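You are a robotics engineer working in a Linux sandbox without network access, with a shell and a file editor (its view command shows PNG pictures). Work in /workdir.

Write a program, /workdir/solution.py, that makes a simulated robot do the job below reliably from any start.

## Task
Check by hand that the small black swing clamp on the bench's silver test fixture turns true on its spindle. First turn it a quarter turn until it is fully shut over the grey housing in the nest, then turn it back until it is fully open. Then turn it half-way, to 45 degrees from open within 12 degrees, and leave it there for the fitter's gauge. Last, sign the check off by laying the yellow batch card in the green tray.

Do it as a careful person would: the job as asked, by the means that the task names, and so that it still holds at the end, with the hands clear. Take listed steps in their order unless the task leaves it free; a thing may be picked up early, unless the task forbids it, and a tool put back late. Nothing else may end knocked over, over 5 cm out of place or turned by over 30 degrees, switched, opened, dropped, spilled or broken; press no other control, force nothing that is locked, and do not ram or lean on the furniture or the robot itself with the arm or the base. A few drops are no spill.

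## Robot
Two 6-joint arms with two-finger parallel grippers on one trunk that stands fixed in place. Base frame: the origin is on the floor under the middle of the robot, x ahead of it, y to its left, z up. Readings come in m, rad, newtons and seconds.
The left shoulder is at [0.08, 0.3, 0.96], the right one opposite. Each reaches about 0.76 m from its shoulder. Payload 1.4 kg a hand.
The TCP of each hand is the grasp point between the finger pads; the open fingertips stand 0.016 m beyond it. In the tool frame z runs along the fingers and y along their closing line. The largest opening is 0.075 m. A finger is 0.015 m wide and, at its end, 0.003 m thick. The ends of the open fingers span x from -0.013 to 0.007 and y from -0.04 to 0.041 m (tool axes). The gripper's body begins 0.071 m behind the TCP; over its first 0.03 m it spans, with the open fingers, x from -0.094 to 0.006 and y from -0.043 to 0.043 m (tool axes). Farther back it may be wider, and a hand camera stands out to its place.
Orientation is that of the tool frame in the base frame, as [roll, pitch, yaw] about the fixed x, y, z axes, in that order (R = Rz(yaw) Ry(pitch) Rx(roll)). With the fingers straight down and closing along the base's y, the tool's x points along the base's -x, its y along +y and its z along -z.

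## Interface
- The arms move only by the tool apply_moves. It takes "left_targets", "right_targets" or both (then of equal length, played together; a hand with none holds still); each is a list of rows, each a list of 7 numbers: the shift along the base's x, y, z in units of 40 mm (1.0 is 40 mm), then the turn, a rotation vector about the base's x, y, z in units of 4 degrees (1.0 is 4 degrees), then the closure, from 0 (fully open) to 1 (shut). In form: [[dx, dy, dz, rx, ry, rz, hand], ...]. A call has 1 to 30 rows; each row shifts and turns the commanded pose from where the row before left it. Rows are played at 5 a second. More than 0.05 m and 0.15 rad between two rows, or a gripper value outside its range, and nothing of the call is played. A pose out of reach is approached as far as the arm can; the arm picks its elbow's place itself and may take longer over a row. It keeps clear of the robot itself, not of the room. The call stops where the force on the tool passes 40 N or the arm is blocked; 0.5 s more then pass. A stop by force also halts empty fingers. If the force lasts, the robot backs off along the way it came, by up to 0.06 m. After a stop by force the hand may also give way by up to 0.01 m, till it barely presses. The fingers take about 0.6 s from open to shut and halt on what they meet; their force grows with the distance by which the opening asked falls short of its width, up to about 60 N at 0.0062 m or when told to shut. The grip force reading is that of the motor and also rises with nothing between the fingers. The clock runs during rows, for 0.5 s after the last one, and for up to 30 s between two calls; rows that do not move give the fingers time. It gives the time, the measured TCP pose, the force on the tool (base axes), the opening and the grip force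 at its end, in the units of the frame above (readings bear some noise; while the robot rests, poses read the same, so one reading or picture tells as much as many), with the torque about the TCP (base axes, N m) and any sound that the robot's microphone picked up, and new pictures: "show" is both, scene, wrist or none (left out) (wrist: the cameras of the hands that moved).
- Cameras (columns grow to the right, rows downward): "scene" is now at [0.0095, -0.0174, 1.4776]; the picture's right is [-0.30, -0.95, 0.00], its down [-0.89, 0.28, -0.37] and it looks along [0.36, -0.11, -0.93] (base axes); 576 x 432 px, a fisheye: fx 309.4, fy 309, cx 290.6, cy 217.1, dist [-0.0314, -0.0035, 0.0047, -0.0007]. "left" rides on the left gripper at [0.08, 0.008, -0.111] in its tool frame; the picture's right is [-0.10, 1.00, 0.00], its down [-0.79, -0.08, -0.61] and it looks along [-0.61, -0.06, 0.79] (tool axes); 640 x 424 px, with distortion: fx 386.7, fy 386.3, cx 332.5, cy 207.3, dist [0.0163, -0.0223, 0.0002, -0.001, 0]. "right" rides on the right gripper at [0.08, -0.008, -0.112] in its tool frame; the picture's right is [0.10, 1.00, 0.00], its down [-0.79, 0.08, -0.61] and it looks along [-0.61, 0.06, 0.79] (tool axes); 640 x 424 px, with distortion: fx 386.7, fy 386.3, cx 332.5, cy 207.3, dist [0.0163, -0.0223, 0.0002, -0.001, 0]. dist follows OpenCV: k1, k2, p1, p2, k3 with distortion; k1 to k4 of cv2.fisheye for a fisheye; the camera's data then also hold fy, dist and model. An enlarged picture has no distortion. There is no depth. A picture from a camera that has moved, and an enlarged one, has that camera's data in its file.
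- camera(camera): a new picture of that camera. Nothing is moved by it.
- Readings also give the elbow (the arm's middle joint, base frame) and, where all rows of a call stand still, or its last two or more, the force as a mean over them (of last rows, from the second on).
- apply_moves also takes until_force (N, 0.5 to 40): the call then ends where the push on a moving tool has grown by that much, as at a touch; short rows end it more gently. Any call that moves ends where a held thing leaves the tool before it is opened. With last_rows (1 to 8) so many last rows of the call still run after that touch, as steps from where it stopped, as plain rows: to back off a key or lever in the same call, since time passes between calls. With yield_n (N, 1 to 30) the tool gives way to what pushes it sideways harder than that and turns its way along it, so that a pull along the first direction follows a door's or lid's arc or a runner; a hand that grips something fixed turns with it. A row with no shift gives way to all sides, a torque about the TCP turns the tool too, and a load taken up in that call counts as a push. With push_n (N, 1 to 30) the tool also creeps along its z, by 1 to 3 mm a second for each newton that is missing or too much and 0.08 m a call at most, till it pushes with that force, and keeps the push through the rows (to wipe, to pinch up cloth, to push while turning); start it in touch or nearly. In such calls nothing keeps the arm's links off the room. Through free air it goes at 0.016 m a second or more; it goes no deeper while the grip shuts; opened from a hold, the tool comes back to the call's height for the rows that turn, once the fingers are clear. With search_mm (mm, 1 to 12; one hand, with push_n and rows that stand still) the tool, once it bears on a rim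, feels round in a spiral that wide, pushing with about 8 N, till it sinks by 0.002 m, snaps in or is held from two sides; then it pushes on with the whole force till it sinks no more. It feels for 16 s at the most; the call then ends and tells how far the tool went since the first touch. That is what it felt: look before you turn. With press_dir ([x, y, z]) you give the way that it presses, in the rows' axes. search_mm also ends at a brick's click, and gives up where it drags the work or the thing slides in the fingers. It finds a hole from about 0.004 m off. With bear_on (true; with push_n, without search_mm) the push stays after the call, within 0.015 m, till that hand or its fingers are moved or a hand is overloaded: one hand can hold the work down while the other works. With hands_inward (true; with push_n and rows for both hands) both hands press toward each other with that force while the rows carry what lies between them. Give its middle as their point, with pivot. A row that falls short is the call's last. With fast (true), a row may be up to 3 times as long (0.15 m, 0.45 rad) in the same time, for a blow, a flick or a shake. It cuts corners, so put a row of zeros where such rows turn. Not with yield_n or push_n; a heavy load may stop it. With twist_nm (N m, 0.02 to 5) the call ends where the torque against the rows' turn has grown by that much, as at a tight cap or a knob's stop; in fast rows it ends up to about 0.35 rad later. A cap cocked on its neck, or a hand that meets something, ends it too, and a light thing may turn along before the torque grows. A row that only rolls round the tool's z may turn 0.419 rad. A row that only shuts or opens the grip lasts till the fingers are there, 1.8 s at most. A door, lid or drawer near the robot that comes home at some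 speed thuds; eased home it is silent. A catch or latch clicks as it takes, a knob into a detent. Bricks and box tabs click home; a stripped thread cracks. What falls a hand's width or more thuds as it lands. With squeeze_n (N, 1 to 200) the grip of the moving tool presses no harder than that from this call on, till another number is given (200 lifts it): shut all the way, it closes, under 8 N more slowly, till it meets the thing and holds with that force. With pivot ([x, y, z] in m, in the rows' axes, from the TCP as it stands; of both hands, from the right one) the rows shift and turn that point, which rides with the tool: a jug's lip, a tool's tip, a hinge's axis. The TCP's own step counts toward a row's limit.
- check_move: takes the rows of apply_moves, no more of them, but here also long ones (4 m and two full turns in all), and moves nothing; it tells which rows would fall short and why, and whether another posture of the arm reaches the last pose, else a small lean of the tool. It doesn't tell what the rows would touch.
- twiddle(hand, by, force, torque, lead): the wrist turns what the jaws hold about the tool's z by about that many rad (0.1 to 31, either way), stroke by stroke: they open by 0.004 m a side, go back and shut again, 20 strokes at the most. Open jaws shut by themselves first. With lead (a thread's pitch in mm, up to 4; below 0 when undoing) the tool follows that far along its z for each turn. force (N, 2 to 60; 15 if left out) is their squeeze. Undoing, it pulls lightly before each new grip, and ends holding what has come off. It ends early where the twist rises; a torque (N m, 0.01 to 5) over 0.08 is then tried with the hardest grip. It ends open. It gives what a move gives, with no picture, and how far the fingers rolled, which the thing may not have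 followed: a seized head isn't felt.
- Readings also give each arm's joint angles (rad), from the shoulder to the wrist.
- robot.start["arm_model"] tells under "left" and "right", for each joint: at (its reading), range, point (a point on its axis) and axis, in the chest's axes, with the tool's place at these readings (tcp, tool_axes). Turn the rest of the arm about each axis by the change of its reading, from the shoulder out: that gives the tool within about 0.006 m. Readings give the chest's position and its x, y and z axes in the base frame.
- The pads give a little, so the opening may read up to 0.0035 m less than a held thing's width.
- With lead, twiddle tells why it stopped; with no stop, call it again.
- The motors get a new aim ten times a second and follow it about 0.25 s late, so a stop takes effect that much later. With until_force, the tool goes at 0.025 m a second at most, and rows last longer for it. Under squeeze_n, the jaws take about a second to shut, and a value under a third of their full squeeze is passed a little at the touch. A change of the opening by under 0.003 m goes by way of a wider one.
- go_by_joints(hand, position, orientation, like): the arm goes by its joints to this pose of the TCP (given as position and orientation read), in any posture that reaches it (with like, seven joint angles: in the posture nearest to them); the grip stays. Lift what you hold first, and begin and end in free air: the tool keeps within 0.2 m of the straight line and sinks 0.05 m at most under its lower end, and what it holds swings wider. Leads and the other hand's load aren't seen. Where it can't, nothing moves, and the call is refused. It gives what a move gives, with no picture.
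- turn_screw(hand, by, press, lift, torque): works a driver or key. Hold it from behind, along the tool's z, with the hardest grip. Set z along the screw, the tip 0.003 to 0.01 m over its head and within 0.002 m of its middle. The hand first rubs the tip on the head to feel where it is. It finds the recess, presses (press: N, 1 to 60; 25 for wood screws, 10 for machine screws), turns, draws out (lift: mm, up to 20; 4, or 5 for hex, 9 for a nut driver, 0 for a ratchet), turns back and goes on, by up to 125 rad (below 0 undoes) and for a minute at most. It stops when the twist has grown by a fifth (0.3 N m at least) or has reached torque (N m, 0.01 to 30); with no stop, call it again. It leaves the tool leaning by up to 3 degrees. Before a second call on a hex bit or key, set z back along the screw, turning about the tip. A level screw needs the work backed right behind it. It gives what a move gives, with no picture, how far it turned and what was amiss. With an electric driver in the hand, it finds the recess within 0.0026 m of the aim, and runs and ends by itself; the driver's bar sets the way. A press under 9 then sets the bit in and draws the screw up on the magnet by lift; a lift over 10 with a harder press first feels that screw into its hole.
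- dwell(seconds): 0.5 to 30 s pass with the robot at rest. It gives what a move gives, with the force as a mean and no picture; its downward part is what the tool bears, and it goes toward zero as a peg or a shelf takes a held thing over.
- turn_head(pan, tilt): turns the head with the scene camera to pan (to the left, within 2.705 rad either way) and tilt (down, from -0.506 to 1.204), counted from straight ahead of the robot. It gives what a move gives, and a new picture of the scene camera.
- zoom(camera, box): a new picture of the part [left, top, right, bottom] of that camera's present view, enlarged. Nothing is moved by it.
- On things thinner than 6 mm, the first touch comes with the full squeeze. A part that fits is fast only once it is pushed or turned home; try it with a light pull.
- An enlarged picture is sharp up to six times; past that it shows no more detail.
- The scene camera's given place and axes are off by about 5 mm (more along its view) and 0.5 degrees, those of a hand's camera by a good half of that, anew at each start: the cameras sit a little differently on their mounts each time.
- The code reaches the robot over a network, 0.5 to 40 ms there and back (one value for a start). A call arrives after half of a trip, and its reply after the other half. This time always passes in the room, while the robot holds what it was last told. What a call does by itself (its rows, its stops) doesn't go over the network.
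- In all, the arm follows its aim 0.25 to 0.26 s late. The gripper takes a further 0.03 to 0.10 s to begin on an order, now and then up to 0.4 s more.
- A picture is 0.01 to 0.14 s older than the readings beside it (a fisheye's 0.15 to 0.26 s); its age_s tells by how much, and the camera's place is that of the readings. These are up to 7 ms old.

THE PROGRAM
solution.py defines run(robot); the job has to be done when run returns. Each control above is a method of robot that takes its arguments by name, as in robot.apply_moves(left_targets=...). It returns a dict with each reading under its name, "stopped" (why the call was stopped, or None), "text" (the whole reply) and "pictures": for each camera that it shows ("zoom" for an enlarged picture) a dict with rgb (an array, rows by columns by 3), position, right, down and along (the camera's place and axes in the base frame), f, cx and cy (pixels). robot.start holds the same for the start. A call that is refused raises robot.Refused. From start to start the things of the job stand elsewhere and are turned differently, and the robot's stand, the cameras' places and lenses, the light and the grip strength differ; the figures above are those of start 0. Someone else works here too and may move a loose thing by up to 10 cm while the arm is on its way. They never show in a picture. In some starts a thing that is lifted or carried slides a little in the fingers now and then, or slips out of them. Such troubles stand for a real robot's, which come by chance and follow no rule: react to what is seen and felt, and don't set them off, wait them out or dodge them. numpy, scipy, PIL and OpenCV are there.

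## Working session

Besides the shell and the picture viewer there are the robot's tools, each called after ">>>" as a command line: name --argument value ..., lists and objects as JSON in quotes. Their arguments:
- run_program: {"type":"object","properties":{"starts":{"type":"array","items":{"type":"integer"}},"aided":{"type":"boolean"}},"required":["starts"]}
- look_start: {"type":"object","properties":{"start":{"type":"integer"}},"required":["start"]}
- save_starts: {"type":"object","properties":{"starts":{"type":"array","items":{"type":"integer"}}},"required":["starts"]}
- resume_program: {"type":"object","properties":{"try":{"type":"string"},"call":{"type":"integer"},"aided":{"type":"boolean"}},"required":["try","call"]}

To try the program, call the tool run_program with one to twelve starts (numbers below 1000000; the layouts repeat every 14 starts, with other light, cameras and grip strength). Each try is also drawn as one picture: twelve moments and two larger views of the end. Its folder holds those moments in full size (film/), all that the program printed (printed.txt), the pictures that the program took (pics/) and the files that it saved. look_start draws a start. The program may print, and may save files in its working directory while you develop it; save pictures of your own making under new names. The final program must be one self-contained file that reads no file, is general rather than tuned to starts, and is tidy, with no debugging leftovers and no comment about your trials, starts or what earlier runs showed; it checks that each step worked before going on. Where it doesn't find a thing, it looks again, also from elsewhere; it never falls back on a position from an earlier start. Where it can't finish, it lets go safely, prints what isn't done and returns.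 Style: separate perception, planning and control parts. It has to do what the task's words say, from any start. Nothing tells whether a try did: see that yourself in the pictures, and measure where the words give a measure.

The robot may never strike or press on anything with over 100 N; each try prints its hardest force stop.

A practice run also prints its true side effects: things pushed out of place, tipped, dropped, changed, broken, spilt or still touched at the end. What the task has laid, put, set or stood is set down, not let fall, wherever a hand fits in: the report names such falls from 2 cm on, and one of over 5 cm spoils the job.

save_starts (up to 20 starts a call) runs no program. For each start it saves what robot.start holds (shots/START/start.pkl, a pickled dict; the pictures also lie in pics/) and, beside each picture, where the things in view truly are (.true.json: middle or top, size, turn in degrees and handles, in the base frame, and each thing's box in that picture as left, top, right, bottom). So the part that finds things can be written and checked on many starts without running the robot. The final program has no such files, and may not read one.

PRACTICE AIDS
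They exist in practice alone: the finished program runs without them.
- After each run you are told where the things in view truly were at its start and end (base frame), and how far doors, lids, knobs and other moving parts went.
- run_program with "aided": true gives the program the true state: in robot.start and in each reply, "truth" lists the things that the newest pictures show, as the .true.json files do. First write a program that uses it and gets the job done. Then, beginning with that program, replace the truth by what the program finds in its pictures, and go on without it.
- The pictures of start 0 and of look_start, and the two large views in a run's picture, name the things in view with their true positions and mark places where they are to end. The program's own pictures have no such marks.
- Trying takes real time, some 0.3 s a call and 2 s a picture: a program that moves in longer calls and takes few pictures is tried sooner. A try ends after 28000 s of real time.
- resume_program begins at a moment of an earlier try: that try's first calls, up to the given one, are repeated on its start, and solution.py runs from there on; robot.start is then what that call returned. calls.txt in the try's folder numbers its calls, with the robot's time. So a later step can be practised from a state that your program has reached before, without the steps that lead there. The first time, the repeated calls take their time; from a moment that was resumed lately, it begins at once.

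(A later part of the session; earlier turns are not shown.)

```bash
cd /workdir/dev; cat p5_ctl.py
```

```text
# =============================================================================
# Control
# =============================================================================


class Setback(Exception):
    """Something was not as expected; the step may be tried afresh."""


class Arm:
    """One soft arm: keeps track of the commanded pose, which the measured one trails."""

    def __init__(self, robot, side):
        self.robot, self.side = robot, side
        self.kinematics = Kinematics(robot.start, side)
        self.read(robot.start)
        self.camera = HandCamera(robot, self)
        self.command, self.opening = self.pose, min(self.width, JAW_SPAN)

    def read(self, reply):
        axes = Rotation.from_euler("xyz", reply[self.side + "_orientation"]).as_matrix()
        self.pose = Pose(np.array(reply[self.side + "_position"]), axes)
        self.angles = np.array(reply[self.side + "_joint angles"])[self.kinematics.joints]
        self.width = reply[self.side + "_width"]
        self.torque = np.array(reply[self.side + "_wrist_torque"])

    def follow(self, path, step=0.03, turn=7.0, rest=1, **options):
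        """Command (pose, opening) pairs in rows of at most this step and turn, then rest."""
        rows = []
        for pose, opening in path:
            shift, twist = pose.p - self.command.p, np.degrees(turn_between(self.command.R, pose.R))
            count = int(np.ceil(max(np.linalg.norm(shift) / step, np.linalg.norm(twist) / turn, 1)))
            for width in np.linspace(self.opening, opening, count + 1)[1:]:
                rows.append([*(shift / 0.04 / count), *(twist / 4 / count), np.clip(1 - width / JAW_SPAN, 0, 1)])
            self.command, self.opening = pose, opening
        rows = np.array(rows + [[0] * 6 + rows[-1][6:]] * rest)
        fell_short = False
        for chunk in np.array_split(rows, -(-len(rows) // 30)):
            reply = self.robot.apply_moves(**{self.side + "_targets": chunk.tolist()}, **options)
            self.read(reply)
            if reply["stopped"]:
                self.command = self.pose
                raise Setback(f"the {self.side} arm was stopped: {reply['stopped']}")
            fell_short |= "as far as the arm can" in reply["text"]
        if fell_short:
            self.command = self.pose

    def move(self, *poses, **options):
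        self.follow([(pose, self.opening) for pose in poses], **options)

    def shift(self, by, **options):
        self.move(self.command.shifted(by), **options)

    def set_jaws(self, opening, squeeze=None):
        options = {"squeeze_n": squeeze} if squeeze else {}
        self.follow([(self.command, opening)], rest=4, **options)

    def travel(self, goal, opening=None, step=0.03):
        """Go through free air with the joints turning evenly."""
        angles = self.kinematics.solve(goal)
        if angles is None:
            raise Setback(f"a pose is out of the {self.side} arm's reach")
        count = int(abs(angles - self.angles).max() / 0.06) + 2
        poses = [self.kinematics.forward(a)[0] for a in np.linspace(self.angles, angles, count)[1:-1]]
        self.follow([(pose, self.opening if opening is None else opening) for pose in poses + [goal]], step)
        if np.linalg.norm(goal.p - self.command.p) > 0.01:
            self.move(goal, step=0.015)

    def reach(self, goal, tolerance=0.002, tries=4, step=0.008):
        """Bring the measured pose to the goal, leading the command by what the arm trails."""
        for _ in range(tries):
            self.move(Pose(self.command.p + goal.p - self.pose.p, goal.R @ self.pose.R.T @ self.command.R),
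                      step=step, turn=3.5)
            if np.linalg.norm(goal.p - self.pose.p) < tolerance:
                break
        return np.linalg.norm(goal.p - self.pose.p)

    def rest(self):
        """Rise clear of the things on the bench and draw aside."""
        goal = rest_pose(self.kinematics)
        if np.linalg.norm(goal.p - self.pose.p) < 0.03:
            return
        rise = goal.p[2] - 0.045 - self.command.p[2]
        if rise > 0.01:
            inward = -spin(self.kinematics.azimuth(self.command.p))[:, 0]
            risen = [self.command.shifted(rise * UP + drawn * inward) for drawn in (0, 0.02, 0.04, 0.06)]
            self.move(next(filter(self.kinematics.reaches, risen), risen[-1]), step=0.02)
        self.travel(goal)


class ClampHand:
    """Turns the clamp in strokes, and checks each with the head camera."""

    STANDOFF, SQUEEZE = 0.085, 40
    STOP_TORQUE = {SHUT: 0.7, OPEN: 0.45}

    def __init__(self, eyes, arm, open_clamp):
        self.eyes, self.arm, self.open_clamp = eyes, arm, open_clamp
        self.angle, self.post, self.dip = OPEN, open_clamp.p, GRIP_POSTURES[0][0]

    def standoff(self, yaw, distance=STANDOFF, above=0.008):
        return grip_pose(self.post, yaw, self.angle, yaw, self.dip).backed(distance).shifted(above * UP)

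    def circle_to(self, yaw, opening, distance=STANDOFF):
        start = bearing(self.arm.command.R[:, 2])
        yaws = np.linspace(start, yaw, int(abs(yaw - start) / 5) + 2)[1:]
        self.arm.follow([(self.standoff(y, distance), opening) for y in yaws])

    def sight(self, within):
        """Locate the post with the hand's camera."""
        expected = Pose(self.post, spin(self.angle) @ self.open_clamp.R)
        for _ in range(2):
            seen = self.arm.camera.find(clamp_model(self.angle), expected, within, least=0.55)
            if seen:
                self.post = seen.p
                return
        raise Setback("the hand's camera does not see the clamp")

    def come_near(self):
        """Come up to the clamp from a little below, since the hand's camera looks upward."""
        for aside, above in ((0, -0.02), (-15, -0.04), (15, 0.0)):
            yaw = self.arm.kinematics.azimuth(self.post) + aside
            try:
                self.arm.travel(self.standoff(yaw, 0.115, above), 0.066)
                self.sight(0.06)
                self.arm.move(self.standoff(yaw, 0.075, -0.015), step=0.012)
                self.sight(0.03)
                return
            except Setback as setback:
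                print("Trying again:", setback)
        raise Unfinished("the hand does not find its way to the clamp")

    def take_hold(self, stroke):
        arm, self.dip = self.arm, stroke.dip

        def grip():
            return grip_pose(self.post, self.open_clamp.heading + self.angle, self.angle,
                             stroke.yaw, stroke.dip, stroke.by_ends)

        self.circle_to(stroke.yaw, 0.066 if stroke.by_ends else 0.04)
        arm.move(grip().backed(0.065).shifted(-0.01 * UP), step=0.008)
        self.sight(0.03)
        arm.reach(grip().backed(0.048), tries=2)
        self.sight(0.012)
        arm.reach(grip().backed(0.03))
        # The nearly straight elbow overshoots unless the last stretch is slow.
        if not arm.kinematics.reaches(grip()) or arm.reach(grip(), tolerance=0.004, tries=3, step=0.002) > 0.007:
            raise Setback("the hand does not get to the clamp's tab")
        arm.set_jaws(0, self.SQUEEZE)
        self.check_hold(stroke)

    def check_hold(self, stroke):
        if abs(self.arm.width - (TAB_LENGTH if stroke.by_ends else TAB_THICKNESS)) > 0.006:
            raise Setback("the clamp's tab is not in the fingers")

    def swing(self, start, end):
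        """Carry the tab round the spindle, which sinks as it shuts, as far as the arm reaches."""
        hand = self.arm.command
        angles = np.linspace(start, end, int(abs(end - start) / 2.5) + 2)[1:]
        path = [hand.swung(self.post, a - start).shifted(UP * (clamp_lift(a) - clamp_lift(start))) for a in angles]
        while path and not self.arm.kinematics.reaches(path[-1]):
            path.pop()
        self.arm.move(hand, *path, rest=2)

    def turn_home(self, stroke, stop):
        """Turn on in small steps until the stop is felt; True if it was."""
        way = 1 if stop == SHUT else -1
        angle = way * max(way * stroke.end - 6, way * stroke.start)
        self.swing(stroke.start, angle)
        while way * (angle - stroke.end) < 16:
            self.swing(angle, angle + 2 * way)
            angle += 2 * way
            if -way * self.arm.torque[2] > self.STOP_TORQUE[stop] and way * (angle - stroke.end) > -1:
                return True
        return False

    def let_go(self, opening):
        """Open and back off, rising, since the arm droops as it draws in."""
        arm, height = self.arm, self.arm.command.p[2] + 0.022
        for _ in range(4):
            with suppress(Setback):
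                arm.set_jaws(opening)
                hand, rise = arm.command, UP * (height - arm.command.p[2])
                distance = max(self.STANDOFF - (self.post - hand.p) @ hand.R[:, 2], 0.02)
                arm.move(hand.backed(0.006).shifted(rise / 2), hand.backed(0.014).shifted(rise),
                         hand.backed(distance).shifted(rise), step=0.006)
                return
        raise Unfinished("the hand does not come free of the clamp")

    def inspect(self):
        """Swing the hand out of the head camera's way and read the clamp's angle."""
        side = -np.sign(self.arm.kinematics.shoulder[1])
        for aside, distance in ((38, 0.1), (45, 0.16)):
            self.circle_to(self.arm.kinematics.azimuth(self.post) + side * aside, self.arm.opening, distance)
            angle = self.eyes.clamp_angle(self.open_clamp)
            if angle is not None:
                return angle
        raise Unfinished("the clamp's angle cannot be seen")

    def turn_to(self, goal):
        for _ in range(8):
            stroke = plan_stroke(self.arm.kinematics, self.post, self.open_clamp.heading, self.angle, goal)
            if stroke is None:
                break
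            at_stop = False
            try:
                self.take_hold(stroke)
                if goal != HALF_WAY and abs(stroke.end - goal) < 1:
                    at_stop = self.turn_home(stroke, goal)
                else:
                    self.swing(stroke.start, stroke.end)
            except Setback as setback:
                print("Trying again:", setback)
            finally:
                self.let_go(0.066 if stroke.by_ends else 0.04)
            self.angle = self.inspect()
            if abs(self.angle - goal) < 5 and (at_stop or goal == HALF_WAY):
                print(f"The clamp stands at {self.angle:.0f} degrees from open.")
                return
        raise Unfinished(f"the clamp did not get to {goal:.0f} degrees")


class CardHands:
    """Slides the card over the bench's edge, pinches it there and lays it in the tray."""

    PRESS, SQUEEZE = 0.015, 20

    def __init__(self, eyes, arms):
        self.eyes, self.arms = eyes, arms

    def sight(self, arm, expected, within):
        seen = arm.camera.find(CARD, expected, within, least=0.4)
        if not seen:
            raise Setback("the card is not where it was")
        return seen

    def check_unmoved(self, card, by_hand):
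        """Ask the head camera, or, if the arm hides the card from it, the less exact one on the hand."""
        by_head = self.eyes.card_near(card)
        if np.linalg.norm(((by_head or by_hand).p - card.p) * LEVEL) > (0.005 if by_head else 0.025):
            raise Setback("the card has been moved")

    def press(self, arm, goal):
        """Lower the shut fingers until they stall on the card, then a little more."""
        arm.reach(goal.shifted(0.005 * UP), tries=1)
        for _ in range(8):
            before = arm.pose.p[2]
            arm.shift(-0.004 * UP)
            if before - arm.pose.p[2] < 0.0015 and arm.pose.p[2] < goal.p[2] + 0.006:
                arm.shift(-(self.PRESS - 0.003) * UP)
                return
        raise Setback("the fingers did not meet the card")

    def drag(self, arm, card, edge, point, shift):
        """Draw the card along under the fingers that press on the point, watching it."""
        start, goal, length = arm.pose.p, card.p + shift, np.linalg.norm(shift)
        short, slip = min(0.04, length / 2), 0.015
        for _ in range(16):
            seen = self.eyes.card_near(card)
            if seen and np.linalg.norm(seen.p - card.p) > slip:
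                break
            if seen:
                card, short, slip = seen, 0, 0.015
            left, before = (goal - card.p) * LEVEL, arm.pose.p
            way = left / (np.linalg.norm(left) + 1e-9)
            spare = edge.local(point + before - start)[0] - FINGER_INSET
            step = min(left @ shift / length - short, spare / max(-way @ edge.R[:, 0], 0.1), 0.04)
            if (step < 0.002 or np.linalg.norm(before - start) > 1.5 * length + 0.015
                    or np.linalg.norm(arm.command.p - before) > 0.07):
                break
            arm.shift(way * step, step=0.006)
            card = card.shifted((arm.pose.p - before) * LEVEL)
            slip += 0.4 * np.linalg.norm(arm.pose.p - before)

    def slide(self, survey, shift):
        card, _, edge = survey
        plans = [(plan, arm) for arm in self.arms if (plan := plan_press(arm.kinematics, *survey, shift))]
        if not plans:
            raise Unfinished("the card is out of reach")
        (point, shift, pose, _), arm = max(plans, key=lambda option: option[0].merit)
        arm.travel(pose.shifted(HOVER * UP), PINCH_OPENING)
        arm.camera.take()
        arm.follow([(pose.shifted(0.05 * UP), 0)], step=0.015, rest=4, squeeze_n=self.SQUEEZE)
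        seen = self.sight(arm, card, 0.05)
        try:
            arm.reach(pose.shifted(seen.p - card.p + 0.018 * UP), tries=1)
            seen = self.sight(arm, seen, 0.02)
            self.check_unmoved(card, seen)
            self.press(arm, pose.shifted(seen.p - card.p))
            self.drag(arm, card, edge, point, shift)
            # Take the strain out of the arm, or it would spring ahead as it lifts.
            arm.shift((arm.pose.p - arm.command.p) * LEVEL, step=0.006)
        finally:
            arm.shift(0.06 * UP, step=0.01)

    def pinch(self, arm, card, edge):
        """Shut the fingers on the overhang.

        Gives the card's pose in the tool frame, and the offset that takes places
        from the head camera's frame to that of the arm's readings.
        """
        pose, outward = pinch_pose(arm.kinematics, card, edge), -edge.R[:, 0]
        clear = outward * (overhang(card, edge) - 0.005)
        arm.travel(pose.shifted(clear + HOVER * UP), PINCH_OPENING)
        arm.move(pose.shifted(clear + 0.06 * UP), step=0.015)
        seen = self.sight(arm, card, 0.045)
        offset = seen.p - card.p
        try:
            for short in (clear, 0.01 * outward):
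                arm.reach(pose.shifted(offset + short), tolerance=0.004, tries=2)
                self.check_unmoved(card, seen)
                hand = self.eyes.hand_near(arm.pose.shifted(-offset), arm.width)
                if hand:
                    offset = arm.pose.p - hand.p
            arm.reach(pose.shifted(offset), tolerance=0.003, tries=3)
        except Setback:
            arm.move(Pose(np.r_[(pose.p + offset + clear)[:2], arm.command.p[2]], pose.R), step=0.008)
            raise
        held = pinched(Pose(card.p + offset, spin(seen.heading)), arm.pose)
        arm.set_jaws(0, self.SQUEEZE)
        return held, offset

    def check_load(self, arm, held, offset):
        """The card's pose in the tool frame, updated if the head camera sees it in the fingers."""
        self.eyes.look()
        hand = arm.pose.shifted(-offset)
        card = self.eyes.held_card(hand, held)
        if card:
            return in_jaws(hand.relative(card))
        if self.eyes.lying_card() or not arm.camera.sees_held_card():
            raise Setback("the card is not in the fingers")
        return held

    def go_over(self, arm, tray, held):
        """Hold the card over its place in the tray; the path on which to lay it down."""
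        lay = plan_lay(arm.kinematics, held, tray)
        if lay is None:
            raise Setback("the card does not fit into the tray from here")
        arm.move(carried(lay.path[0][0], held, tray), step=0.015, turn=4)
        return lay.path

    def carry(self, arm, tray, held, offset):
        """Bring the card over the tray, from a place where the head camera sees both well."""
        lookout = arm.command
        for _ in range(3):
            held = self.check_load(arm, held, offset)
            tray = self.eyes.tray(tray) or tray
            path = self.go_over(arm, tray.shifted(offset), held)
            now = self.check_load(arm, held, offset)
            if not self.eyes.tray_has_moved(tray):
                has_slid = np.linalg.norm(now.p - held.p) > 0.018
                return self.go_over(arm, tray.shifted(offset), now) if has_slid else path
            arm.move(lookout, step=0.015, turn=4)
        raise Setback("the tray does not stay in its place")

    def lay(self, arm, path):
        """Lower the card until its far edge bears, then let it slide off the lower finger."""
        try:
            arm.reach(path[0][0].shifted(0.025 * UP), tries=1)
            lead = arm.command.p - arm.pose.p
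            arm.follow([(pose.shifted(lead), opening) for pose, opening in path], step=0.003, turn=2)
        finally:
            hand = arm.command
            away = hand.shifted(-0.012 * spin(bearing(hand.R[:, 2]))[:, 0] + 0.008 * UP)
            arm.follow([(away, LAY_OPENING), (away.backed(0.03), LAY_OPENING)], step=0.004)
            arm.move(away.backed(0.08), step=0.01)

    def transfer(self, arm, survey):
        """Pinch the card and lay it in the tray; failing that, back on the bench."""
        held, offset = self.pinch(arm, survey.card, survey.edge)
        card, tray, edge = (pose.shifted(offset) for pose in survey)
        hand, inward = arm.command, edge.R[:, 0]
        try:
            # The robot takes it for a loss when the fingers shut further in the lift; the cameras tell.
            with suppress(Setback):
                arm.move(hand.shifted(0.065 * UP + 0.015 * inward), step=0.008)
            arm.move(*(carried(hand.shifted(by * inward), held, tray) for by in (0.02, 0.07)), step=0.008)
            path = self.carry(arm, survey.tray, held, offset)
        except Setback:
            self.eyes.look()
            if not self.eyes.lying_card():
                way_back = plan_put_back(hand, held, card, tray, edge)
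                arm.move(carried(way_back[0][0], held, tray), step=0.015, turn=4)
                self.lay(arm, way_back)
            raise
        self.lay(arm, path)

    def put_in_tray(self):
        for _ in range(12):
            for arm in self.arms:
                arm.rest()
            survey = self.eyes.survey()
            if not survey.card or not survey.tray:
                raise Unfinished("the card or the tray cannot be found")
            if lies_in(survey.card, survey.tray):
                print("The card lies in the tray.")
                return
            if not survey.edge:
                raise Unfinished("the card does not lie flat by the bench's edge")
            plans = [(*plan_pick(arm.kinematics, *survey), arm) for arm in self.arms]
            _, slides, arm = min(plans, key=lambda plan: plan[0])
            if slides is None:
                raise Unfinished("there is no free way for the card to the bench's edge and into the tray")
            try:
                if slides:
                    self.slide(survey, slides[0])
                else:
                    self.transfer(arm, survey)
            except Setback as setback:
                print("Trying again:", setback)
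        raise Unfinished("the card did not get into the tray")


# =============================================================================
# The job
# =============================================================================


def check_clamp(eyes, arms, to_do):
    open_clamp = eyes.find_clamp()
    if open_clamp is None:
        raise Unfinished("the clamp cannot be found")
    arm = min(arms, key=lambda arm: np.linalg.norm(arm.kinematics.shoulder - open_clamp.p))
    hand = ClampHand(eyes, arm, open_clamp)
    hand.come_near()
    for goal in (SHUT, OPEN, HALF_WAY):
        hand.turn_to(goal)
        to_do.pop(0)


def withdraw(arms):
    for arm in arms:
        try:
            arm.rest()
        except Setback as setback:
            print("An arm stays where it is, as", setback)


def run(robot):
    to_do = ["shut the clamp", "open the clamp", "set the clamp half-way", "lay the card in the tray"]
    eyes, arms = Eyes(robot), [Arm(robot, side) for side in ("left", "right")]
    try:
        withdraw(arms)
        if not eyes.survey().card or eyes.bench is None:
            raise Unfinished("no card is seen lying on the bench")
        check_clamp(eyes, arms, to_do)
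        CardHands(eyes, arms).put_in_tray()
        print("Done.")
    except (Unfinished, Setback, robot.Refused) as trouble:
        withdraw(arms)
        print(f"Stopped, as {trouble}. Not done: {', '.join(to_do)}.")
```

```bash
cd /workdir/dev; cat p1_head.py p3_eyes.py; cat dbg.py; cat mk.sh
```

```text
"""Check the swing clamp on the test fixture by hand, then sign off with the batch card.

The clamp lies at the end of the arm's reach, so the hand comes in level and
turns it in strokes, holding its tab by the ends or by the faces. The card is
wider than the jaws and lies flat, so it is slid over the bench's edge, pinched
there and let down into the tray.

Lengths are in metres and angles in degrees, in the base frame unless noted.
"""
from collections import namedtuple
from contextlib import suppress
from itertools import product

import cv2
import numpy as np
from scipy.optimize import least_squares
from scipy.spatial.transform import Rotation


class Unfinished(Exception):
    """A step could not be done."""


# =============================================================================
# Geometry and the shapes of the things
# =============================================================================

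UP = np.array([0.0, 0.0, 1.0])
LEVEL = 1 - UP              # keeps the level part of a vector


def rotation(vector):
    return cv2.Rodrigues(np.asarray(vector, float))[0]


def turn_between(start, end):
    """Rotation vector (rad) that takes one set of axes to another."""
    return Rotation.from_matrix(end @ start.T).as_rotvec()


def spin(angle):
    return rotation(UP * np.radians(angle))


def bearing(vector):
    return np.degrees(np.arctan2(vector[1], vector[0]))


def wrap(angle, period=360.0):
    return (angle + period / 2) % period - period / 2


def tool_axes(yaw, dip, roll=0.0):
    """Fingers pointing toward yaw and down by dip; unrolled, they close level."""
    return spin(yaw) @ rotation([0, np.radians(90 + dip), 0]) @ spin(roll)


class Pose(namedtuple("Pose", "p R")):
    """A frame: its origin, and its axes as columns."""

    def place(self, points):
        return np.asarray(points) @ self.R.T + self.p

    def local(self, points):
        return (np.asarray(points) - self.p) @ self.R

    def relative(self, other):
        return Pose(self.local(other.p), self.R.T @ other.R)

    def shifted(self, by):
        return Pose(self.p + by, self.R)

    def backed(self, by):
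        return self.shifted(-by * self.R[:, 2])

    def swung(self, centre, angle):
        return Pose(centre + spin(angle) @ (self.p - centre), spin(angle) @ self.R)

    @property
    def heading(self):
        return bearing(self.R[:, 0])

    @property
    def tilt(self):
        return np.degrees(np.arccos(min(1.0, abs(self.R[2, 2]))))


def rectangle(size, z=0.0):
    return np.array([(i * size[0] / 2, j * size[1] / 2, z)
                     for i, j in ((1, 1), (-1, 1), (-1, -1), (1, -1))])


def drum(x, radius, low, high):
    return np.array([(x + radius * np.cos(a), radius * np.sin(a), z)
                     for a in np.arange(24) * np.pi / 12 for z in (low, high)])


def bevelled(low, high, bevel):
    corners = np.array([(i, j, k) for i in (0, 1) for j in (0, 1) for k in (0, 1)])
    return np.vstack([np.where(corners, high - inset, low + inset)
                      for inset in bevel * (1 - np.eye(3))])


JAW_SPAN = 0.075            # largest opening
TIP = 0.016                 # fingertips beyond the TCP
CARD_SIZE = (0.127, 0.076)
TRAY_SIZE = (0.26, 0.19)
TRAY_HEIGHT, TRAY_FLOOR, TRAY_WALL = 0.045, 0.005, 0.008
CLAMP_ABOVE_BENCH = 0.165   # top of the clamp's post
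CLAMP_LIFT = 0.010          # of the open clamp's arm above the post
CLAMP_STROKE = 0.008        # by which it sinks as it shuts
TAB_MIDDLE, TAB_LENGTH, TAB_THICKNESS = 0.008, 0.040, 0.008
OPEN, HALF_WAY, SHUT = 0.0, 45.0, 90.0

# A model is a list of convex parts, each a colour and its vertices.
CARD = [("yellow", rectangle(CARD_SIZE))]
TRAY = [("green", np.vstack([rectangle(TRAY_SIZE, TRAY_HEIGHT),
                             rectangle(np.subtract(TRAY_SIZE, 0.012))]))]


def clamp_lift(angle):
    return CLAMP_LIFT - CLAMP_STROKE * np.clip(angle / SHUT, 0, 1)


def clamp_model(angle):
    """The clamp at this angle from open: origin on top of its post, x along its arm."""
    z = clamp_lift(angle)
    tab = bevelled(np.array([TAB_MIDDLE - TAB_LENGTH / 2, -TAB_THICKNESS / 2, z + 0.008]),
                   np.array([TAB_MIDDLE + TAB_LENGTH / 2, TAB_THICKNESS / 2, z + 0.0315]), 0.0015)
    arm = np.array([(x, side * half, z + h)
                    for x, half in ((-0.012, 0.010), (0.028, 0.010), (0.054, 0.007))
                    for side in (-1, 1) for h in (0, 0.009)])
    return [("black", tab), ("silver", arm),
            ("black", drum(0, 0.0055, 0, z)), ("silver", drum(0, 0.009, -0.024, 0)),
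            ("yellow", drum(0.044, 0.0045, z - 0.0035, z)),
            ("yellow", drum(0.044, 0.004, z + 0.009, z + 0.012))]


def finger_model(opening, colour="black"):
    """The ends of both fingers, in the tool frame."""
    end = ((0.005, 0, TIP), (0.005, 0.002, TIP), (-0.008, 0, TIP),
           (0.007, 0, -0.008), (0.007, 0.006, -0.008), (-0.024, 0, -0.008))
    return [(colour, np.array([(x, side * (opening / 2 + y), z) for x, y, z in end]))
            for side in (-1, 1)]


Survey = namedtuple("Survey", "card tray edge")


class Eyes:
    """What the head camera finds."""

    BENCH_VIEWS = ((0.0, 0.85), (0.45, 0.85), (-0.45, 0.85), (0.0, 0.55), (0.0, 1.15))
    CLAMP_VIEWS = ((0.25, 0.6), (0.65, 0.6), (-0.15, 0.6), (-0.55, 0.6), (0.25, 0.35))

    def __init__(self, robot):
        self.robot = robot
        self.view = self.picture = self.gains = self.bench = None

    def look(self, view=None):
        """A new picture, from another head position if one is given."""
        if view in (None, self.view):
            reply = self.robot.camera(camera="scene")
        else:
            self.robot.turn_head(pan=view[0], tilt=view[1])
            self.robot.dwell(seconds=0.5)
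            self.view, reply = view, self.robot.camera(camera="scene")
        self.gains = white_balance(reply["pictures"]["scene"])
        self.picture = balanced(reply["pictures"]["scene"], self.gains)

    def zoom(self, point, half):
        rows, columns = self.picture["rgb"].shape[:2]
        u, v = np.clip(project(self.picture, point)[0], half, [columns - half, rows - half])
        box = [int(side) for side in (u - half, v - half, u + half, v + half)]
        return balanced(self.robot.zoom(camera="scene", box=box)["pictures"]["zoom"], self.gains)

    def survey(self):
        """Card, tray and bench edge, each None if not seen; the best of several views."""
        surveys = []
        for view in self.BENCH_VIEWS:
            self.look(view)
            surveys.append(self.survey_view())
            card, tray, edge = surveys[-1]
            if card and tray and (edge or lies_in(card, tray)):
                return surveys[-1]
        self.look(self.BENCH_VIEWS[0])
        return max(surveys, key=lambda survey: sum(map(bool, survey)))

    def lying_card(self):
        """The card if the newest picture shows it lying flat, as it never is in the fingers."""
        card = self.survey_view().card
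        return card if card and card.tilt < 8 and card.p[2] < self.bench + 0.025 else None

    def survey_view(self):
        # Until the things' sizes have told the bench's height, the chest's stands in for it.
        plane = level(self.robot.start["chest position"][2] if self.bench is None else self.bench)
        card = edge = None
        for guess in rectangles(self.picture, "yellow", plane, CARD_SIZE, 0.4)[:3]:
            rough = fit(self.picture, CARD, guess, tilt=2, reaches=(8, 5, 3, 2)).pose
            close = self.zoom(rough.p - [0.06, 0, 0], 105)
            match = fit(close, CARD, rough, tilt=6)
            if match.quality > 0.55:
                card = match.pose
                if card.tilt < 5:
                    card = fit(close, CARD, Pose(card.p, spin(card.heading)), tilt=0.3, reaches=(3, 2)).pose
                    edge = bench_edge(close, card)
                    if self.bench is None:
                        self.bench = card.p[2]
                break
        return Survey(card, self.tray() if self.bench is not None else None, edge)

    def tray(self, last=None):
        """The tray in the newest picture, which may show only a part of it."""
        guesses = [pose.shifted(-UP * height) for height in TRAY_HEIGHT * np.array([0.6, 0.8, 1.0])
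                   for pose in rectangles(self.picture, "green", level(self.bench + height), TRAY_SIZE, 0.35)]
        if last:
            guesses += search(self.picture, TRAY, variants(self.picture, last, range(-30, 31, 6)), 60)
        matches = [fit(self.picture, TRAY, guess, tilt=0.3, place=(0.1, 0.1, 0.0005)) for guess in guesses]
        best = max(matches, key=lambda match: match.quality, default=Match(None, 0))
        return best.pose if best.quality > 0.45 else None

    def tray_has_moved(self, tray):
        """Whether green shows beside the tray's outline in the newest picture, however much is hidden."""
        rim = cv2.convexHull(project(self.picture, tray.place(TRAY[0][1])).astype(np.float32))[:, 0]
        beyond = [outside_by(rim, blob) for blob in blobs(self.picture, "green")]
        return any(distances.min() < 25 and distances.max() > 5 for distances in beyond)

    def card_near(self, card):
        """The card on the bench near where it last lay, though partly hidden; or None."""
        close = self.zoom(card.p, 70)
        guess = search(close, CARD, variants(close, card, (-8, -4, 0, 4, 8)), 120)[0]
        match = fit(close, CARD, slid_onto(card, close, guess), tilt=0.05, place=(0.1, 0.1, 0.0001))
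        return match.pose if match.quality > 0.35 else None

    def hand_near(self, hand, opening):
        """The hand's pose, set right on the level by its upper fingertip; or None."""
        finger = max(finger_model(opening, "colourless"), key=lambda part: hand.place(part[1])[:, 2].mean())
        close = self.zoom(hand.place(finger[1][0]), 60)
        guess = slid_onto(level(hand.p[2]), close, search(close, [finger], [hand], 50, blur=1.5)[0])
        match = fit(close, [finger], guess, tilt=0.1, heading=0.1, place=(0.002, 0.002, 0.0001), reaches=(3, 2))
        return match.pose if match.quality > 0.25 else None

    def held_card(self, hand, held):
        """The card if it sticks out from between these fingertips, else None.

        held is its last known pose in the tool frame.
        """
        expected = Pose(hand.place(held.p), hand.R @ held.R)
        close = self.zoom(expected.p, 80)
        guesses = search(close, CARD, variants(close, expected, range(-20, 21, 5)), 60)
        guesses += rectangles(close, "yellow", expected, CARD_SIZE, 0.3)[:1]
        matches = [fit(close, CARD, slid_onto(expected, close, guess), tilt=4, place=(0.1, 0.1, 0.002))
                   for guess in guesses]
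        card, quality = max(matches, key=lambda match: match.quality)
        tips = card.local(hand.backed(-TIP).p)
        return card if quality > 0.5 and outside_by(CARD[0][1][:, :2], tips[:2]) < 0.012 else None

    def find_clamp(self):
        """The open clamp: its post's top, and the heading of its arm."""
        model, plane = clamp_model(OPEN), level(self.bench + CLAMP_ABOVE_BENCH)
        for view in self.CLAMP_VIEWS:
            self.look(view)
            middle = spin(np.degrees(view[0])) @ [0.72, 0, 0] + plane.p
            wide = self.zoom(middle, 100)
            guesses = variants(wide, Pose(middle, spin(-90)), (-20, -10, 0, 10, 20))
            for spot in search(wide, model, guesses, 280, blur=1.5, count=3):
                spot = slid_onto(plane, wide, spot)
                close = self.zoom(spot.p, 48)
                guess = search(close, model, variants(close, spot, range(-20, 21, 5), (0.96, 1, 1.04)), 30)[0]
                match = fit(close, model, guess, tilt=0.3, place=(0.015, 0.015, 0.008))
                if match.quality > 0.65:
                    return match.pose
        return None

    def clamp_angle(self, open_clamp):
        """How far the clamp is turned from the pose in which it was found open, or None."""
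        close = self.zoom(open_clamp.p, 48)
        matches = []
        for angle in (0, 15, 30, 45, 60, 75, 90):
            model = clamp_model(angle)
            guess = search(close, model, variants(close, open_clamp, (angle - 5, angle, angle + 5)), 6)[0]
            matches.append(fit(close, model, guess, tilt=0.1, place=(0.001,) * 3, reaches=(5, 3, 2)))
        best = max(matches, key=lambda match: match.quality)
        model = clamp_model(wrap(best.pose.heading - open_clamp.heading))
        best = fit(close, model, best.pose, tilt=0.1, place=(0.001,) * 3, reaches=(3, 2, 2))
        return wrap(best.pose.heading - open_clamp.heading) if best.quality > 0.5 else None


class HandCamera:
    """Finds things in the frame of the arm's own readings, whose errors then cancel."""

    def __init__(self, robot, arm):
        self.robot, self.arm = robot, arm
        self.offset, self.quality = np.zeros(3), 0.4
        self.calibrate(robot.start["pictures"][arm.side])

    def calibrate(self, picture):
        """Learn how the camera sits on its mount from the clearest view of the open fingertips."""
        if self.arm.width > 0.03:
            model, hand = finger_model(self.arm.width), self.arm.pose
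            match = fit(picture, model, search(picture, model, [hand], 24)[0],
                        tilt=0.1, heading=0.1, place=(0.004,) * 3, reaches=(4, 3, 2, 2))
            if match.quality > self.quality:
                self.offset, self.quality = hand.local(match.pose.p), match.quality

    def take(self):
        picture = self.robot.camera(camera=self.arm.side)["pictures"][self.arm.side]
        self.calibrate(picture)
        return dict(picture, position=picture["position"] - self.arm.pose.R @ self.offset)

    def find(self, model, expected, within, least):
        """The thing's pose if it is seen within this distance of where it is expected, else None."""
        picture = self.take()
        span = min(int(picture["f"] * within / np.linalg.norm(expected.p - picture["position"])), 140)
        guesses = []
        for distance in (0.9, 0.95, 1, 1.05, 1.1):
            turned = variants(picture, expected, (-8, 0, 8), (distance,))
            guesses += search(picture, model, turned, span, blur=2.5, count=2)
        matches = [fit(picture, model, guess, tilt=4, reaches=(10, 8, 6, 4, 3, 2, 2)) for guess in guesses]
        likely = [match for match in matches if match.quality > least and match.pose.tilt < 12
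                  and np.linalg.norm(match.pose.p - expected.p) < within
                  and abs(wrap(match.pose.heading - expected.heading)) < 15]
        return max(likely, key=lambda match: match.quality).pose if likely else None

    def sees_held_card(self):
        """Whether a yellow sliver runs out from between the shut fingertips."""
        picture = self.take()
        line = project(picture, self.arm.pose.place([(0, 0, TIP + z) for z in np.arange(0.004, 0.04, 0.002)]))
        grey, yellow, _ = colour_layers(picture, 0.6)
        across = line[:, None] + np.arange(-20, 21)[:, None] * [1, 0]
        profiles = sample(yellow / (grey + 20), across)
        return np.median(profiles.max(1) - np.maximum(profiles[:, 0], profiles[:, -1])) > 0.12


def tray_margin(points, tray):
    """How far points lie within the tray's walls, seen from above."""
    return -outside_by(rectangle(TRAY_SIZE)[:, :2], tray.local(points)[..., :2]) - TRAY_WALL


def lies_in(card, tray):
    return tray_margin(card.place(CARD[0][1]), tray).min() > -0.008 and card.p[2] < tray.p[2] + 0.03




# ---- development wrapper
import time as _time, builtins as _b
def print(*a):
    with open('log.txt','a') as _f: _b.print(*a,file=_f)
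    if a[0]!='V' and not str(a[0]).startswith('M '): _b.print(*a)
_MODE = "@MODE@"
class _Spy:
    def __init__(s, robot):
        s._r=robot; s.start=robot.start; s.Refused=robot.Refused
    def __getattr__(s, name):
        f=getattr(s._r,name)
        def g(**kw):
            r=f(**kw)
            if name=='apply_moves':
                import sys
                fr=sys._getframe(1); names=[]
                arm=fr.f_locals.get('self')
                while fr and len(names)<5: names.append(fr.f_code.co_name); fr=fr.f_back
                names=[n for n in names if n not in('follow','move','shift','put_in_tray','run','_run','check_clamp')]
                side=arm.side; p=np.array(r[side+'_position']); R=Rotation.from_euler('xyz',r[side+'_orientation']).as_matrix()
                tr={t['name']:t for t in r.get('truth',[])}; ex=''
                if 'test fixture clamp' in tr and p[0]>.6: ex+=' ang %.1f'%tr['test fixture clamp']['now']
                elif 'batch card' in tr: ex+=' card %s %s %s'%tuple(tr['batch card'].get(k) for k in('centre','yaw','tilt'))
                print('M %.0f'%r['t'],side[0],'<'.join(names[:2]),np.round(p,3).tolist(),'yaw%.0f'%bearing(R[:,2]),'e',np.round((p-arm.command.p)*1e3).astype(int).tolist(),'F',np.round(r[side+'_contact_force']).astype(int).tolist(),'Tz',r[side+'_wrist_torque'][2],'w',r[side+'_width'],'el%.2f'%r[side+'_joint angles'][3],r.get('heard',''),r['stopped'] or '',[l for l in r['text'].splitlines() if 'as far as' in l] or '',ex)
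            return r
        return g
def _fmt(v):
    if isinstance(v,Pose): return '(%.3f %.3f %.3f h%.1f t%.1f)'%(*v.p,v.heading,v.tilt)
    if isinstance(v,(tuple,list)): return '['+' '.join(map(_fmt,v))+']'
    if isinstance(v,np.ndarray): return str(np.round(v,3).tolist())
    if isinstance(v,float): return '%.3f'%v
    return str(v)
_q=[]
_fit=fit
def fit(*a,**k):
    m=_fit(*a,**k); _q.append(round(float(m.quality),2)); return m
def _wrap(owner,name,post=lambda v,a:v):
    f=owner[name] if isinstance(owner,dict) else getattr(owner,name)
    def g(*a,**k):
        _q.clear(); t=_time.process_time(); v=f(*a,**k); print('V',name,_fmt(post(v,a)),'q',_q[-4:],'cpu%.1f'%(_time.process_time()-t)); return v
    if isinstance(owner,dict): owner[name]=g
    else: setattr(owner,name,g)
for _n in('survey','tray','card_near','hand_near','held_card','find_clamp','clamp_angle'): _wrap(Eyes,_n)
_wrap(HandCamera,'find',lambda v,a:(v,np.round(a[0].offset*1e3,1),a[0].quality))
_wrap(HandCamera,'sees_held_card'); _wrap(Eyes,'tray_has_moved')
for _n in('grip_range','plan_stroke','plan_pick'): _wrap(globals(),_n)
_wrap(globals(),'plan_lay',lambda v,a:(v and (v.path[0][0].p,bearing(v.path[0][0].R[:,2]),v.room),a[1].p[[0,2]],bearing(a[1].R[[2,0],0])))
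_cl=CardHands.check_load
def _check(s,arm,*a):
    arm.camera.sees_held_card(); return _cl(s,arm,*a)
CardHands.check_load=_check
_hn=Eyes.hand_near
def _hand(s,hand,o):
    v=_hn(s,hand,o); print('V','miss',v and np.round((v.p-hand.p)*1e3)); return v
Eyes.hand_near=_hand
if _MODE=='card':
    def check_clamp(*a): pass
if _MODE=='clamp':
    CardHands.put_in_tray=lambda s:None
_run=run
def run(robot): _run(_Spy(robot))
#!/bin/bash
cd /workdir/dev
cat p1_head.py p2_see.py p3_eyes.py p4_plan.py p5_ctl.py > /workdir/solution.py
[ -n "$1" ] && sed "s/@MODE@/$1/" dbg.py >> /workdir/solution.py
python3 -m py_compile /workdir/solution.py
```

```bash
cd /workdir/dev; cat p2_see.py; ls ../runs | tail -20
```

```text
# =============================================================================
# Perception
# =============================================================================

GREY, YELLOW, GREEN = range(3)
# The layer in which a part's outline shows, and the sign of the step outward.
CONTRAST = {"black": (GREY, 1), "silver": (GREY, 0), "colourless": (YELLOW, 1),
            "yellow": (YELLOW, -1), "green": (GREEN, -1)}

Outline = namedtuple("Outline", "points pixels normals layers signs")
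Match = namedtuple("Match", "pose quality")


def project(picture, points):
    offsets = np.atleast_2d(points) - picture["position"]
    x, y, z = (offsets @ picture[axis] for axis in ("right", "down", "along"))
    if picture.get("model") == "fisheye":
        radius = np.hypot(x, y) + 1e-9
        angle = np.arctan2(radius, z)
        gain = angle * np.polyval([*picture["dist"][::-1], 1], angle ** 2) / radius
        a, b = x * gain, y * gain
    else:
        k1, k2, p1, p2, k3 = picture.get("dist", np.zeros(5))
        x, y = x / z, y / z
        r2 = x * x + y * y
        gain = np.polyval([k3, k2, k1, 1], np.minimum(r2, 2.0))
        a = x * gain + 2 * p1 * x * y + p2 * (r2 + 2 * x * x)
        b = y * gain + 2 * p2 * x * y + p1 * (r2 + 2 * y * y)
    return np.c_[picture["cx"] + picture["f"] * a,
                 picture["cy"] + picture.get("fy", picture["f"]) * b]


def rays(picture, pixels):
    lens = np.array([[picture["f"], 0, picture["cx"]],
                     [0, picture.get("fy", picture["f"]), picture["cy"]], [0, 0, 1]])
    lib = cv2.fisheye if picture.get("model") == "fisheye" else cv2
    flat = lib.undistortPoints(np.array(pixels, float).reshape(-1, 1, 2), lens,
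                               np.array(picture.get("dist", np.zeros(5)), float))[:, 0]
    return flat[:, :1] * picture["right"] + flat[:, 1:] * picture["down"] + picture["along"]


def level(height):
    return Pose(UP * height, np.eye(3))


def on_plane(picture, pixels, plane):
    """Where the pixels' rays meet the x-y plane of a frame, in that frame."""
    eye, directions = plane.local(picture["position"]), rays(picture, pixels) @ plane.R
    return eye - directions * eye[2] / directions[:, 2:]


def slid_onto(plane, picture, pose):
    """The pose, moved along the line of sight onto the x-y plane of a frame."""
    return Pose(plane.place(on_plane(picture, project(picture, pose.p), plane)[0]), pose.R)


def white_balance(picture):
    """Gains that take out the colour cast, most things in the middle of the view being grey."""
    rows, columns = picture["rgb"].shape[:2]
    pixels = picture["rgb"][rows // 8:rows * 5 // 8, columns // 4:columns * 3 // 4].reshape(-1, 3)
    pixels = pixels[(pixels.min(1) > 40) & (pixels.max(1) < 250)].astype(float)
    return np.median(pixels.mean(1, keepdims=True) / pixels, 0) if len(pixels) else np.ones(3)


def balanced(picture, gains):
    return dict(picture, rgb=np.clip(np.rint(picture["rgb"] * gains), 0, 255).astype(np.uint8))


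def colour_layers(picture, blur):
    red, green, blue = cv2.split(cv2.GaussianBlur(picture["rgb"].astype(np.float32), (0, 0), blur))
    return (red + green + blue) / 3, (red + green) / 2 - blue, green - (red + blue) / 2


def sample(image, pixels):
    pixels = pixels.astype(np.float32)
    return cv2.remap(image, pixels[..., 0], pixels[..., 1], cv2.INTER_LINEAR,
                     borderMode=cv2.BORDER_REPLICATE)


def in_picture(picture, pixels, margin=3):
    rows, columns = picture["rgb"].shape[:2]
    return ((pixels > margin) & (pixels < np.array([columns, rows]) - 1 - margin)).all(-1)


def outside_by(polygon, points):
    """How far points lie outside a convex, counter-clockwise polygon (inside: below 0)."""
    sides = np.roll(polygon, -1, 0) - polygon
    normals = np.c_[sides[:, 1], -sides[:, 0]] / (np.linalg.norm(sides, axis=1)[:, None] + 1e-12)
    return ((points[..., None, :] - polygon) * normals).sum(-1).max(-1)


def outline(picture, model, pose, spacing):
    """Points along the visible outlines of a model whose parts are stacked along its z."""
    eye = pose.local(picture["position"])[2]
    hulls = []
    for colour, vertices in model:
        pixels = project(picture, pose.place(vertices))
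        order = cv2.convexHull(pixels.astype(np.float32), returnPoints=False)[:, 0]
        heights = vertices[:, 2]
        depth = abs(np.clip(eye, heights.min(), heights.max()) - eye) + 1e-3 * abs(heights.mean() - eye)
        hulls.append((colour, vertices[order], pixels[order], depth))
    pieces = []
    for colour, corners, polygon, depth in hulls:
        sides = np.roll(polygon, -1, 0) - polygon
        lengths = np.linalg.norm(sides, axis=1)
        ends = np.r_[0, np.cumsum(lengths)]
        steps = np.arange(spacing / 2, ends[-1], max(spacing, ends[-1] / 250))
        side = np.searchsorted(ends, steps) - 1
        share = ((steps - ends[side]) / lengths[side])[:, None]
        points = corners[side] * (1 - share) + np.roll(corners, -1, 0)[side] * share
        pixels = project(picture, pose.place(points))
        normals = np.c_[sides[side, 1], -sides[side, 0]] / lengths[side, None]
        layer, sign = CONTRAST[colour]
        signs = np.full(len(steps), sign)
        seen = in_picture(picture, pixels)
        for other_colour, _, other, other_depth in hulls:
            if other_depth < depth:
                seen &= outside_by(other, pixels) > 1
            elif colour == "silver" and other_colour == "black":
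                signs[outside_by(other, pixels + 2 * normals) < 0] = -1
        pieces.append([a[seen] for a in (points, pixels, normals, np.full(len(steps), layer), signs)])
    return Outline(*map(np.concatenate, zip(*pieces)))


def search(picture, model, guesses, span, blur=2.0, count=1):
    """Slide the guessed poses over the picture by up to span pixels; the best places first."""
    layers = colour_layers(picture, blur)
    scale = 0.3 * blur / (cv2.GaussianBlur(layers[GREY], (0, 0), blur) + 15)
    slopes = [[np.pad(cv2.Sobel(layer, cv2.CV_32F, 1 - k, k) * scale, span) for k in (0, 1)]
              for layer in layers]
    best, which = np.full((span + 1, span + 1), -1.0), np.zeros((span + 1, span + 1), int)
    for index, guess in enumerate(guesses):
        edge = outline(picture, model, guess, 4.0)
        clear = edge.signs != 0
        score = np.zeros(best.shape, np.float32)
        for (u, v), normal, layer, sign in zip(np.rint(edge.pixels[clear]).astype(int),
                                               *(a[clear] for a in edge[2:])):
            window = np.s_[v:v + 2 * span + 1:2, u:u + 2 * span + 1:2]
            along_u, along_v = slopes[layer]
            nu, nv = map(float, sign * normal)
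            score += np.clip(nu * along_u[window] + nv * along_v[window], -0.4, 0.4)
        score /= max(clear.sum(), 20)
        which[score > best] = index
        best = np.maximum(best, score)
    found = []
    for _ in range(count):
        row, column = np.unravel_index(best.argmax(), best.shape)
        guess = guesses[which[row, column]]
        ray = rays(picture, project(picture, guess.p) + [2 * column - span, 2 * row - span])[0]
        depth = (guess.p - picture["position"]) @ picture["along"]
        found.append(Pose(picture["position"] + ray * depth, guess.R))
        best[max(row - 10, 0):row + 11, max(column - 10, 0):column + 11] = -1
    return found


def nearest_edges(layers, edge, reach):
    """For each outline point, the best edge within reach pixels across it, and its strength."""
    steps = np.arange(-reach - 1, reach + 1.01, 0.5)
    across = edge.pixels[:, None] + steps[:, None] * edge.normals[:, None]
    profiles = np.array([sample(layer, across) for layer in layers])
    rows = np.arange(len(across))
    profile = profiles[edge.layers, rows] / (profiles[GREY].mean(1)[:, None] + 15)
    slope, steps = profile[:, 4:] - profile[:, :-4], steps[2:-2]
    slope = np.where(edge.signs[:, None] == 0, abs(slope), slope * edge.signs[:, None])
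    peak = np.clip((slope * np.exp(-0.5 * (steps / reach) ** 2)).argmax(1), 1, len(steps) - 2)
    before, at, after = (slope[rows, peak + k] for k in (-1, 0, 1))
    between = np.clip(0.5 * (before - after) / np.minimum(before - 2 * at + after, -1e-6), -1, 1)
    return edge.pixels + (steps[peak] + 0.5 * between)[:, None] * edge.normals, at


def fit(picture, model, guess, tilt, heading=30.0, place=(0.1, 0.1, 0.1), reaches=(8, 6, 4, 3, 2, 2)):
    """Fit a model's outlines to the picture's edges.

    tilt, heading and place say how far the guess may be off. The quality is the
    share of the outline that ends up on a clear edge, less if little is in view.
    """
    layers = colour_layers(picture, 0.8)
    spread = np.r_[place, np.radians([tilt, tilt, heading])]

    def pose_at(change):
        change = change * spread
        return Pose(guess.p + change[:3], rotation([*change[3:5], 0]) @ rotation(UP * change[5]) @ guess.R)

    def misses(change):
        return ((project(picture, pose_at(change).place(edge.points)) - hits) * edge.normals).sum(1)

    change = np.zeros(6)
    for reach in reaches:
        edge = outline(picture, model, pose_at(change), 3.0)
        if np.count_nonzero(edge.signs) < 12:
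            return Match(guess, 0.0)
        hits, strength = nearest_edges(layers, edge, reach)
        weights = np.clip(strength / 0.2, 0, 1) * np.where(edge.signs == 0, 0.5, 1)
        soft = reach / 4

        def residuals(change):
            miss = misses(change)
            return np.r_[weights * np.sign(miss) * soft * np.sqrt(np.log1p((miss / soft) ** 2)), change]

        change = least_squares(residuals, change, x_scale="jac", max_nfev=12).x
    good = (abs(misses(change)) < 1.5) & (strength > 0.08)
    pose = pose_at(change)
    in_view = in_picture(picture, project(picture, pose.place(np.vstack([part for _, part in model])))).mean()
    return Match(pose, good[edge.signs != 0].mean() * min(2 * in_view, 1))


def variants(picture, pose, turns=(0,), distances=(1,)):
    """The pose turned a little, and nearer and farther along the line of sight."""
    eye = picture["position"]
    return [Pose(eye + (pose.p - eye) * distance, spin(turn) @ pose.R)
            for turn in turns for distance in distances]


def blobs(picture, colour):
    """Convex outlines of the patches of a colour, the largest first, and how full they are."""
    hue, saturation, value = cv2.split(cv2.cvtColor(cv2.blur(picture["rgb"], (3, 3)), cv2.COLOR_RGB2HSV))
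    low, high = {"yellow": (21, 38), "green": (50, 85)}[colour]
    mask = ((hue >= low) & (hue <= high) & (saturation > 60) & (value > 35)).astype(np.uint8)
    contours = cv2.findContours(cv2.morphologyEx(mask, cv2.MORPH_CLOSE, np.ones((5, 5))),
                                cv2.RETR_EXTERNAL, cv2.CHAIN_APPROX_NONE)[0]
    return [c[:, 0] for c in sorted(contours, key=cv2.contourArea, reverse=True) if cv2.contourArea(c) > 100]


def rectangles(picture, colour, plane, size, slack):
    """Patches of a colour that have about this size if they lie in the plane; the likeliest first."""
    found = []
    for blob in blobs(picture, colour):
        flat = on_plane(picture, blob, plane)[:, :2].astype(np.float32)
        middle, sides, angle = cv2.minAreaRect(flat)
        misfit = abs(np.sort(sides)[::-1] / size - 1).max()
        pose = Pose(plane.place([*middle, 0]), plane.R @ spin(angle + 90 * (sides[0] < sides[1])))
        ahead = (pose.p - picture["position"]) @ picture["along"]
        if misfit < slack and 0 < ahead and np.hypot(*pose.p[:2]) < 0.95:
            found.append((misfit + 1 - cv2.contourArea(flat) / np.prod(sides), pose))
    return [pose for _, pose in sorted(found, key=lambda item: item[0])]


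def bench_edge(picture, card):
    """The bench's front edge near the card, as a frame whose x points onto the bench."""
    grey, yellow, green = colour_layers(picture, 1.0)
    shades = np.dstack([np.log(grey + 10), yellow / (grey + 10), green / (grey + 10)])
    around = card.place(drum(0, 0.085, 0, 0))
    around = project(picture, around[around[:, 0] > card.p[0]])
    bench = np.median(sample(shades, around[None])[0], axis=0)
    inward, along = np.arange(0.06, -0.40, -0.001), np.arange(-0.16, 0.16, 0.004)
    grid = np.stack([*np.meshgrid(inward, along), np.zeros((len(along), len(inward)))], -1)
    best = (0.0, None)
    for angle in np.arange(-12, 12.1, 0.75):
        frame = Pose(card.p, spin(angle))
        pixels = project(picture, frame.place(grid.reshape(-1, 3))).reshape(*grid.shape[:2], 2)
        strips = sample(shades, pixels) - bench
        on_bench = (abs(strips) < (0.25, 0.09, 0.06)).all(-1) & in_picture(picture, pixels)
        plain = (abs(strips) < (0.9, 0.3, 0.1)).all(-1) & in_picture(picture, pixels)
        counted = on_bench[:, :-7] & plain[:, 7:]
        drop = np.where(counted, strips[:, :-7, 0] - strips[:, 7:, 0], 0)
        steep = np.flatnonzero((drop > 0.08).sum(0) > 0.7 * np.maximum(counted.sum(0), 25))
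        if len(steep):
            near = steep[steep < steep[0] + 10]
            step = drop[:, near].sum(0)
            if step.sum() > best[0]:
                distance = np.average(inward[near] - 0.0035, weights=step ** 2)
                best = (step.sum(), Pose(frame.place([distance, 0, 0]), frame.R))
    return best[1]


029_start36
029_start37
029_start38
029_start39
029_start40
030_start100
030_start101
030_start102
030_start103
030_start104
030_start105
030_start106
030_start107
030_start108
030_start109
030_start110
030_start111
031_start101
031_start103
031_start110
```

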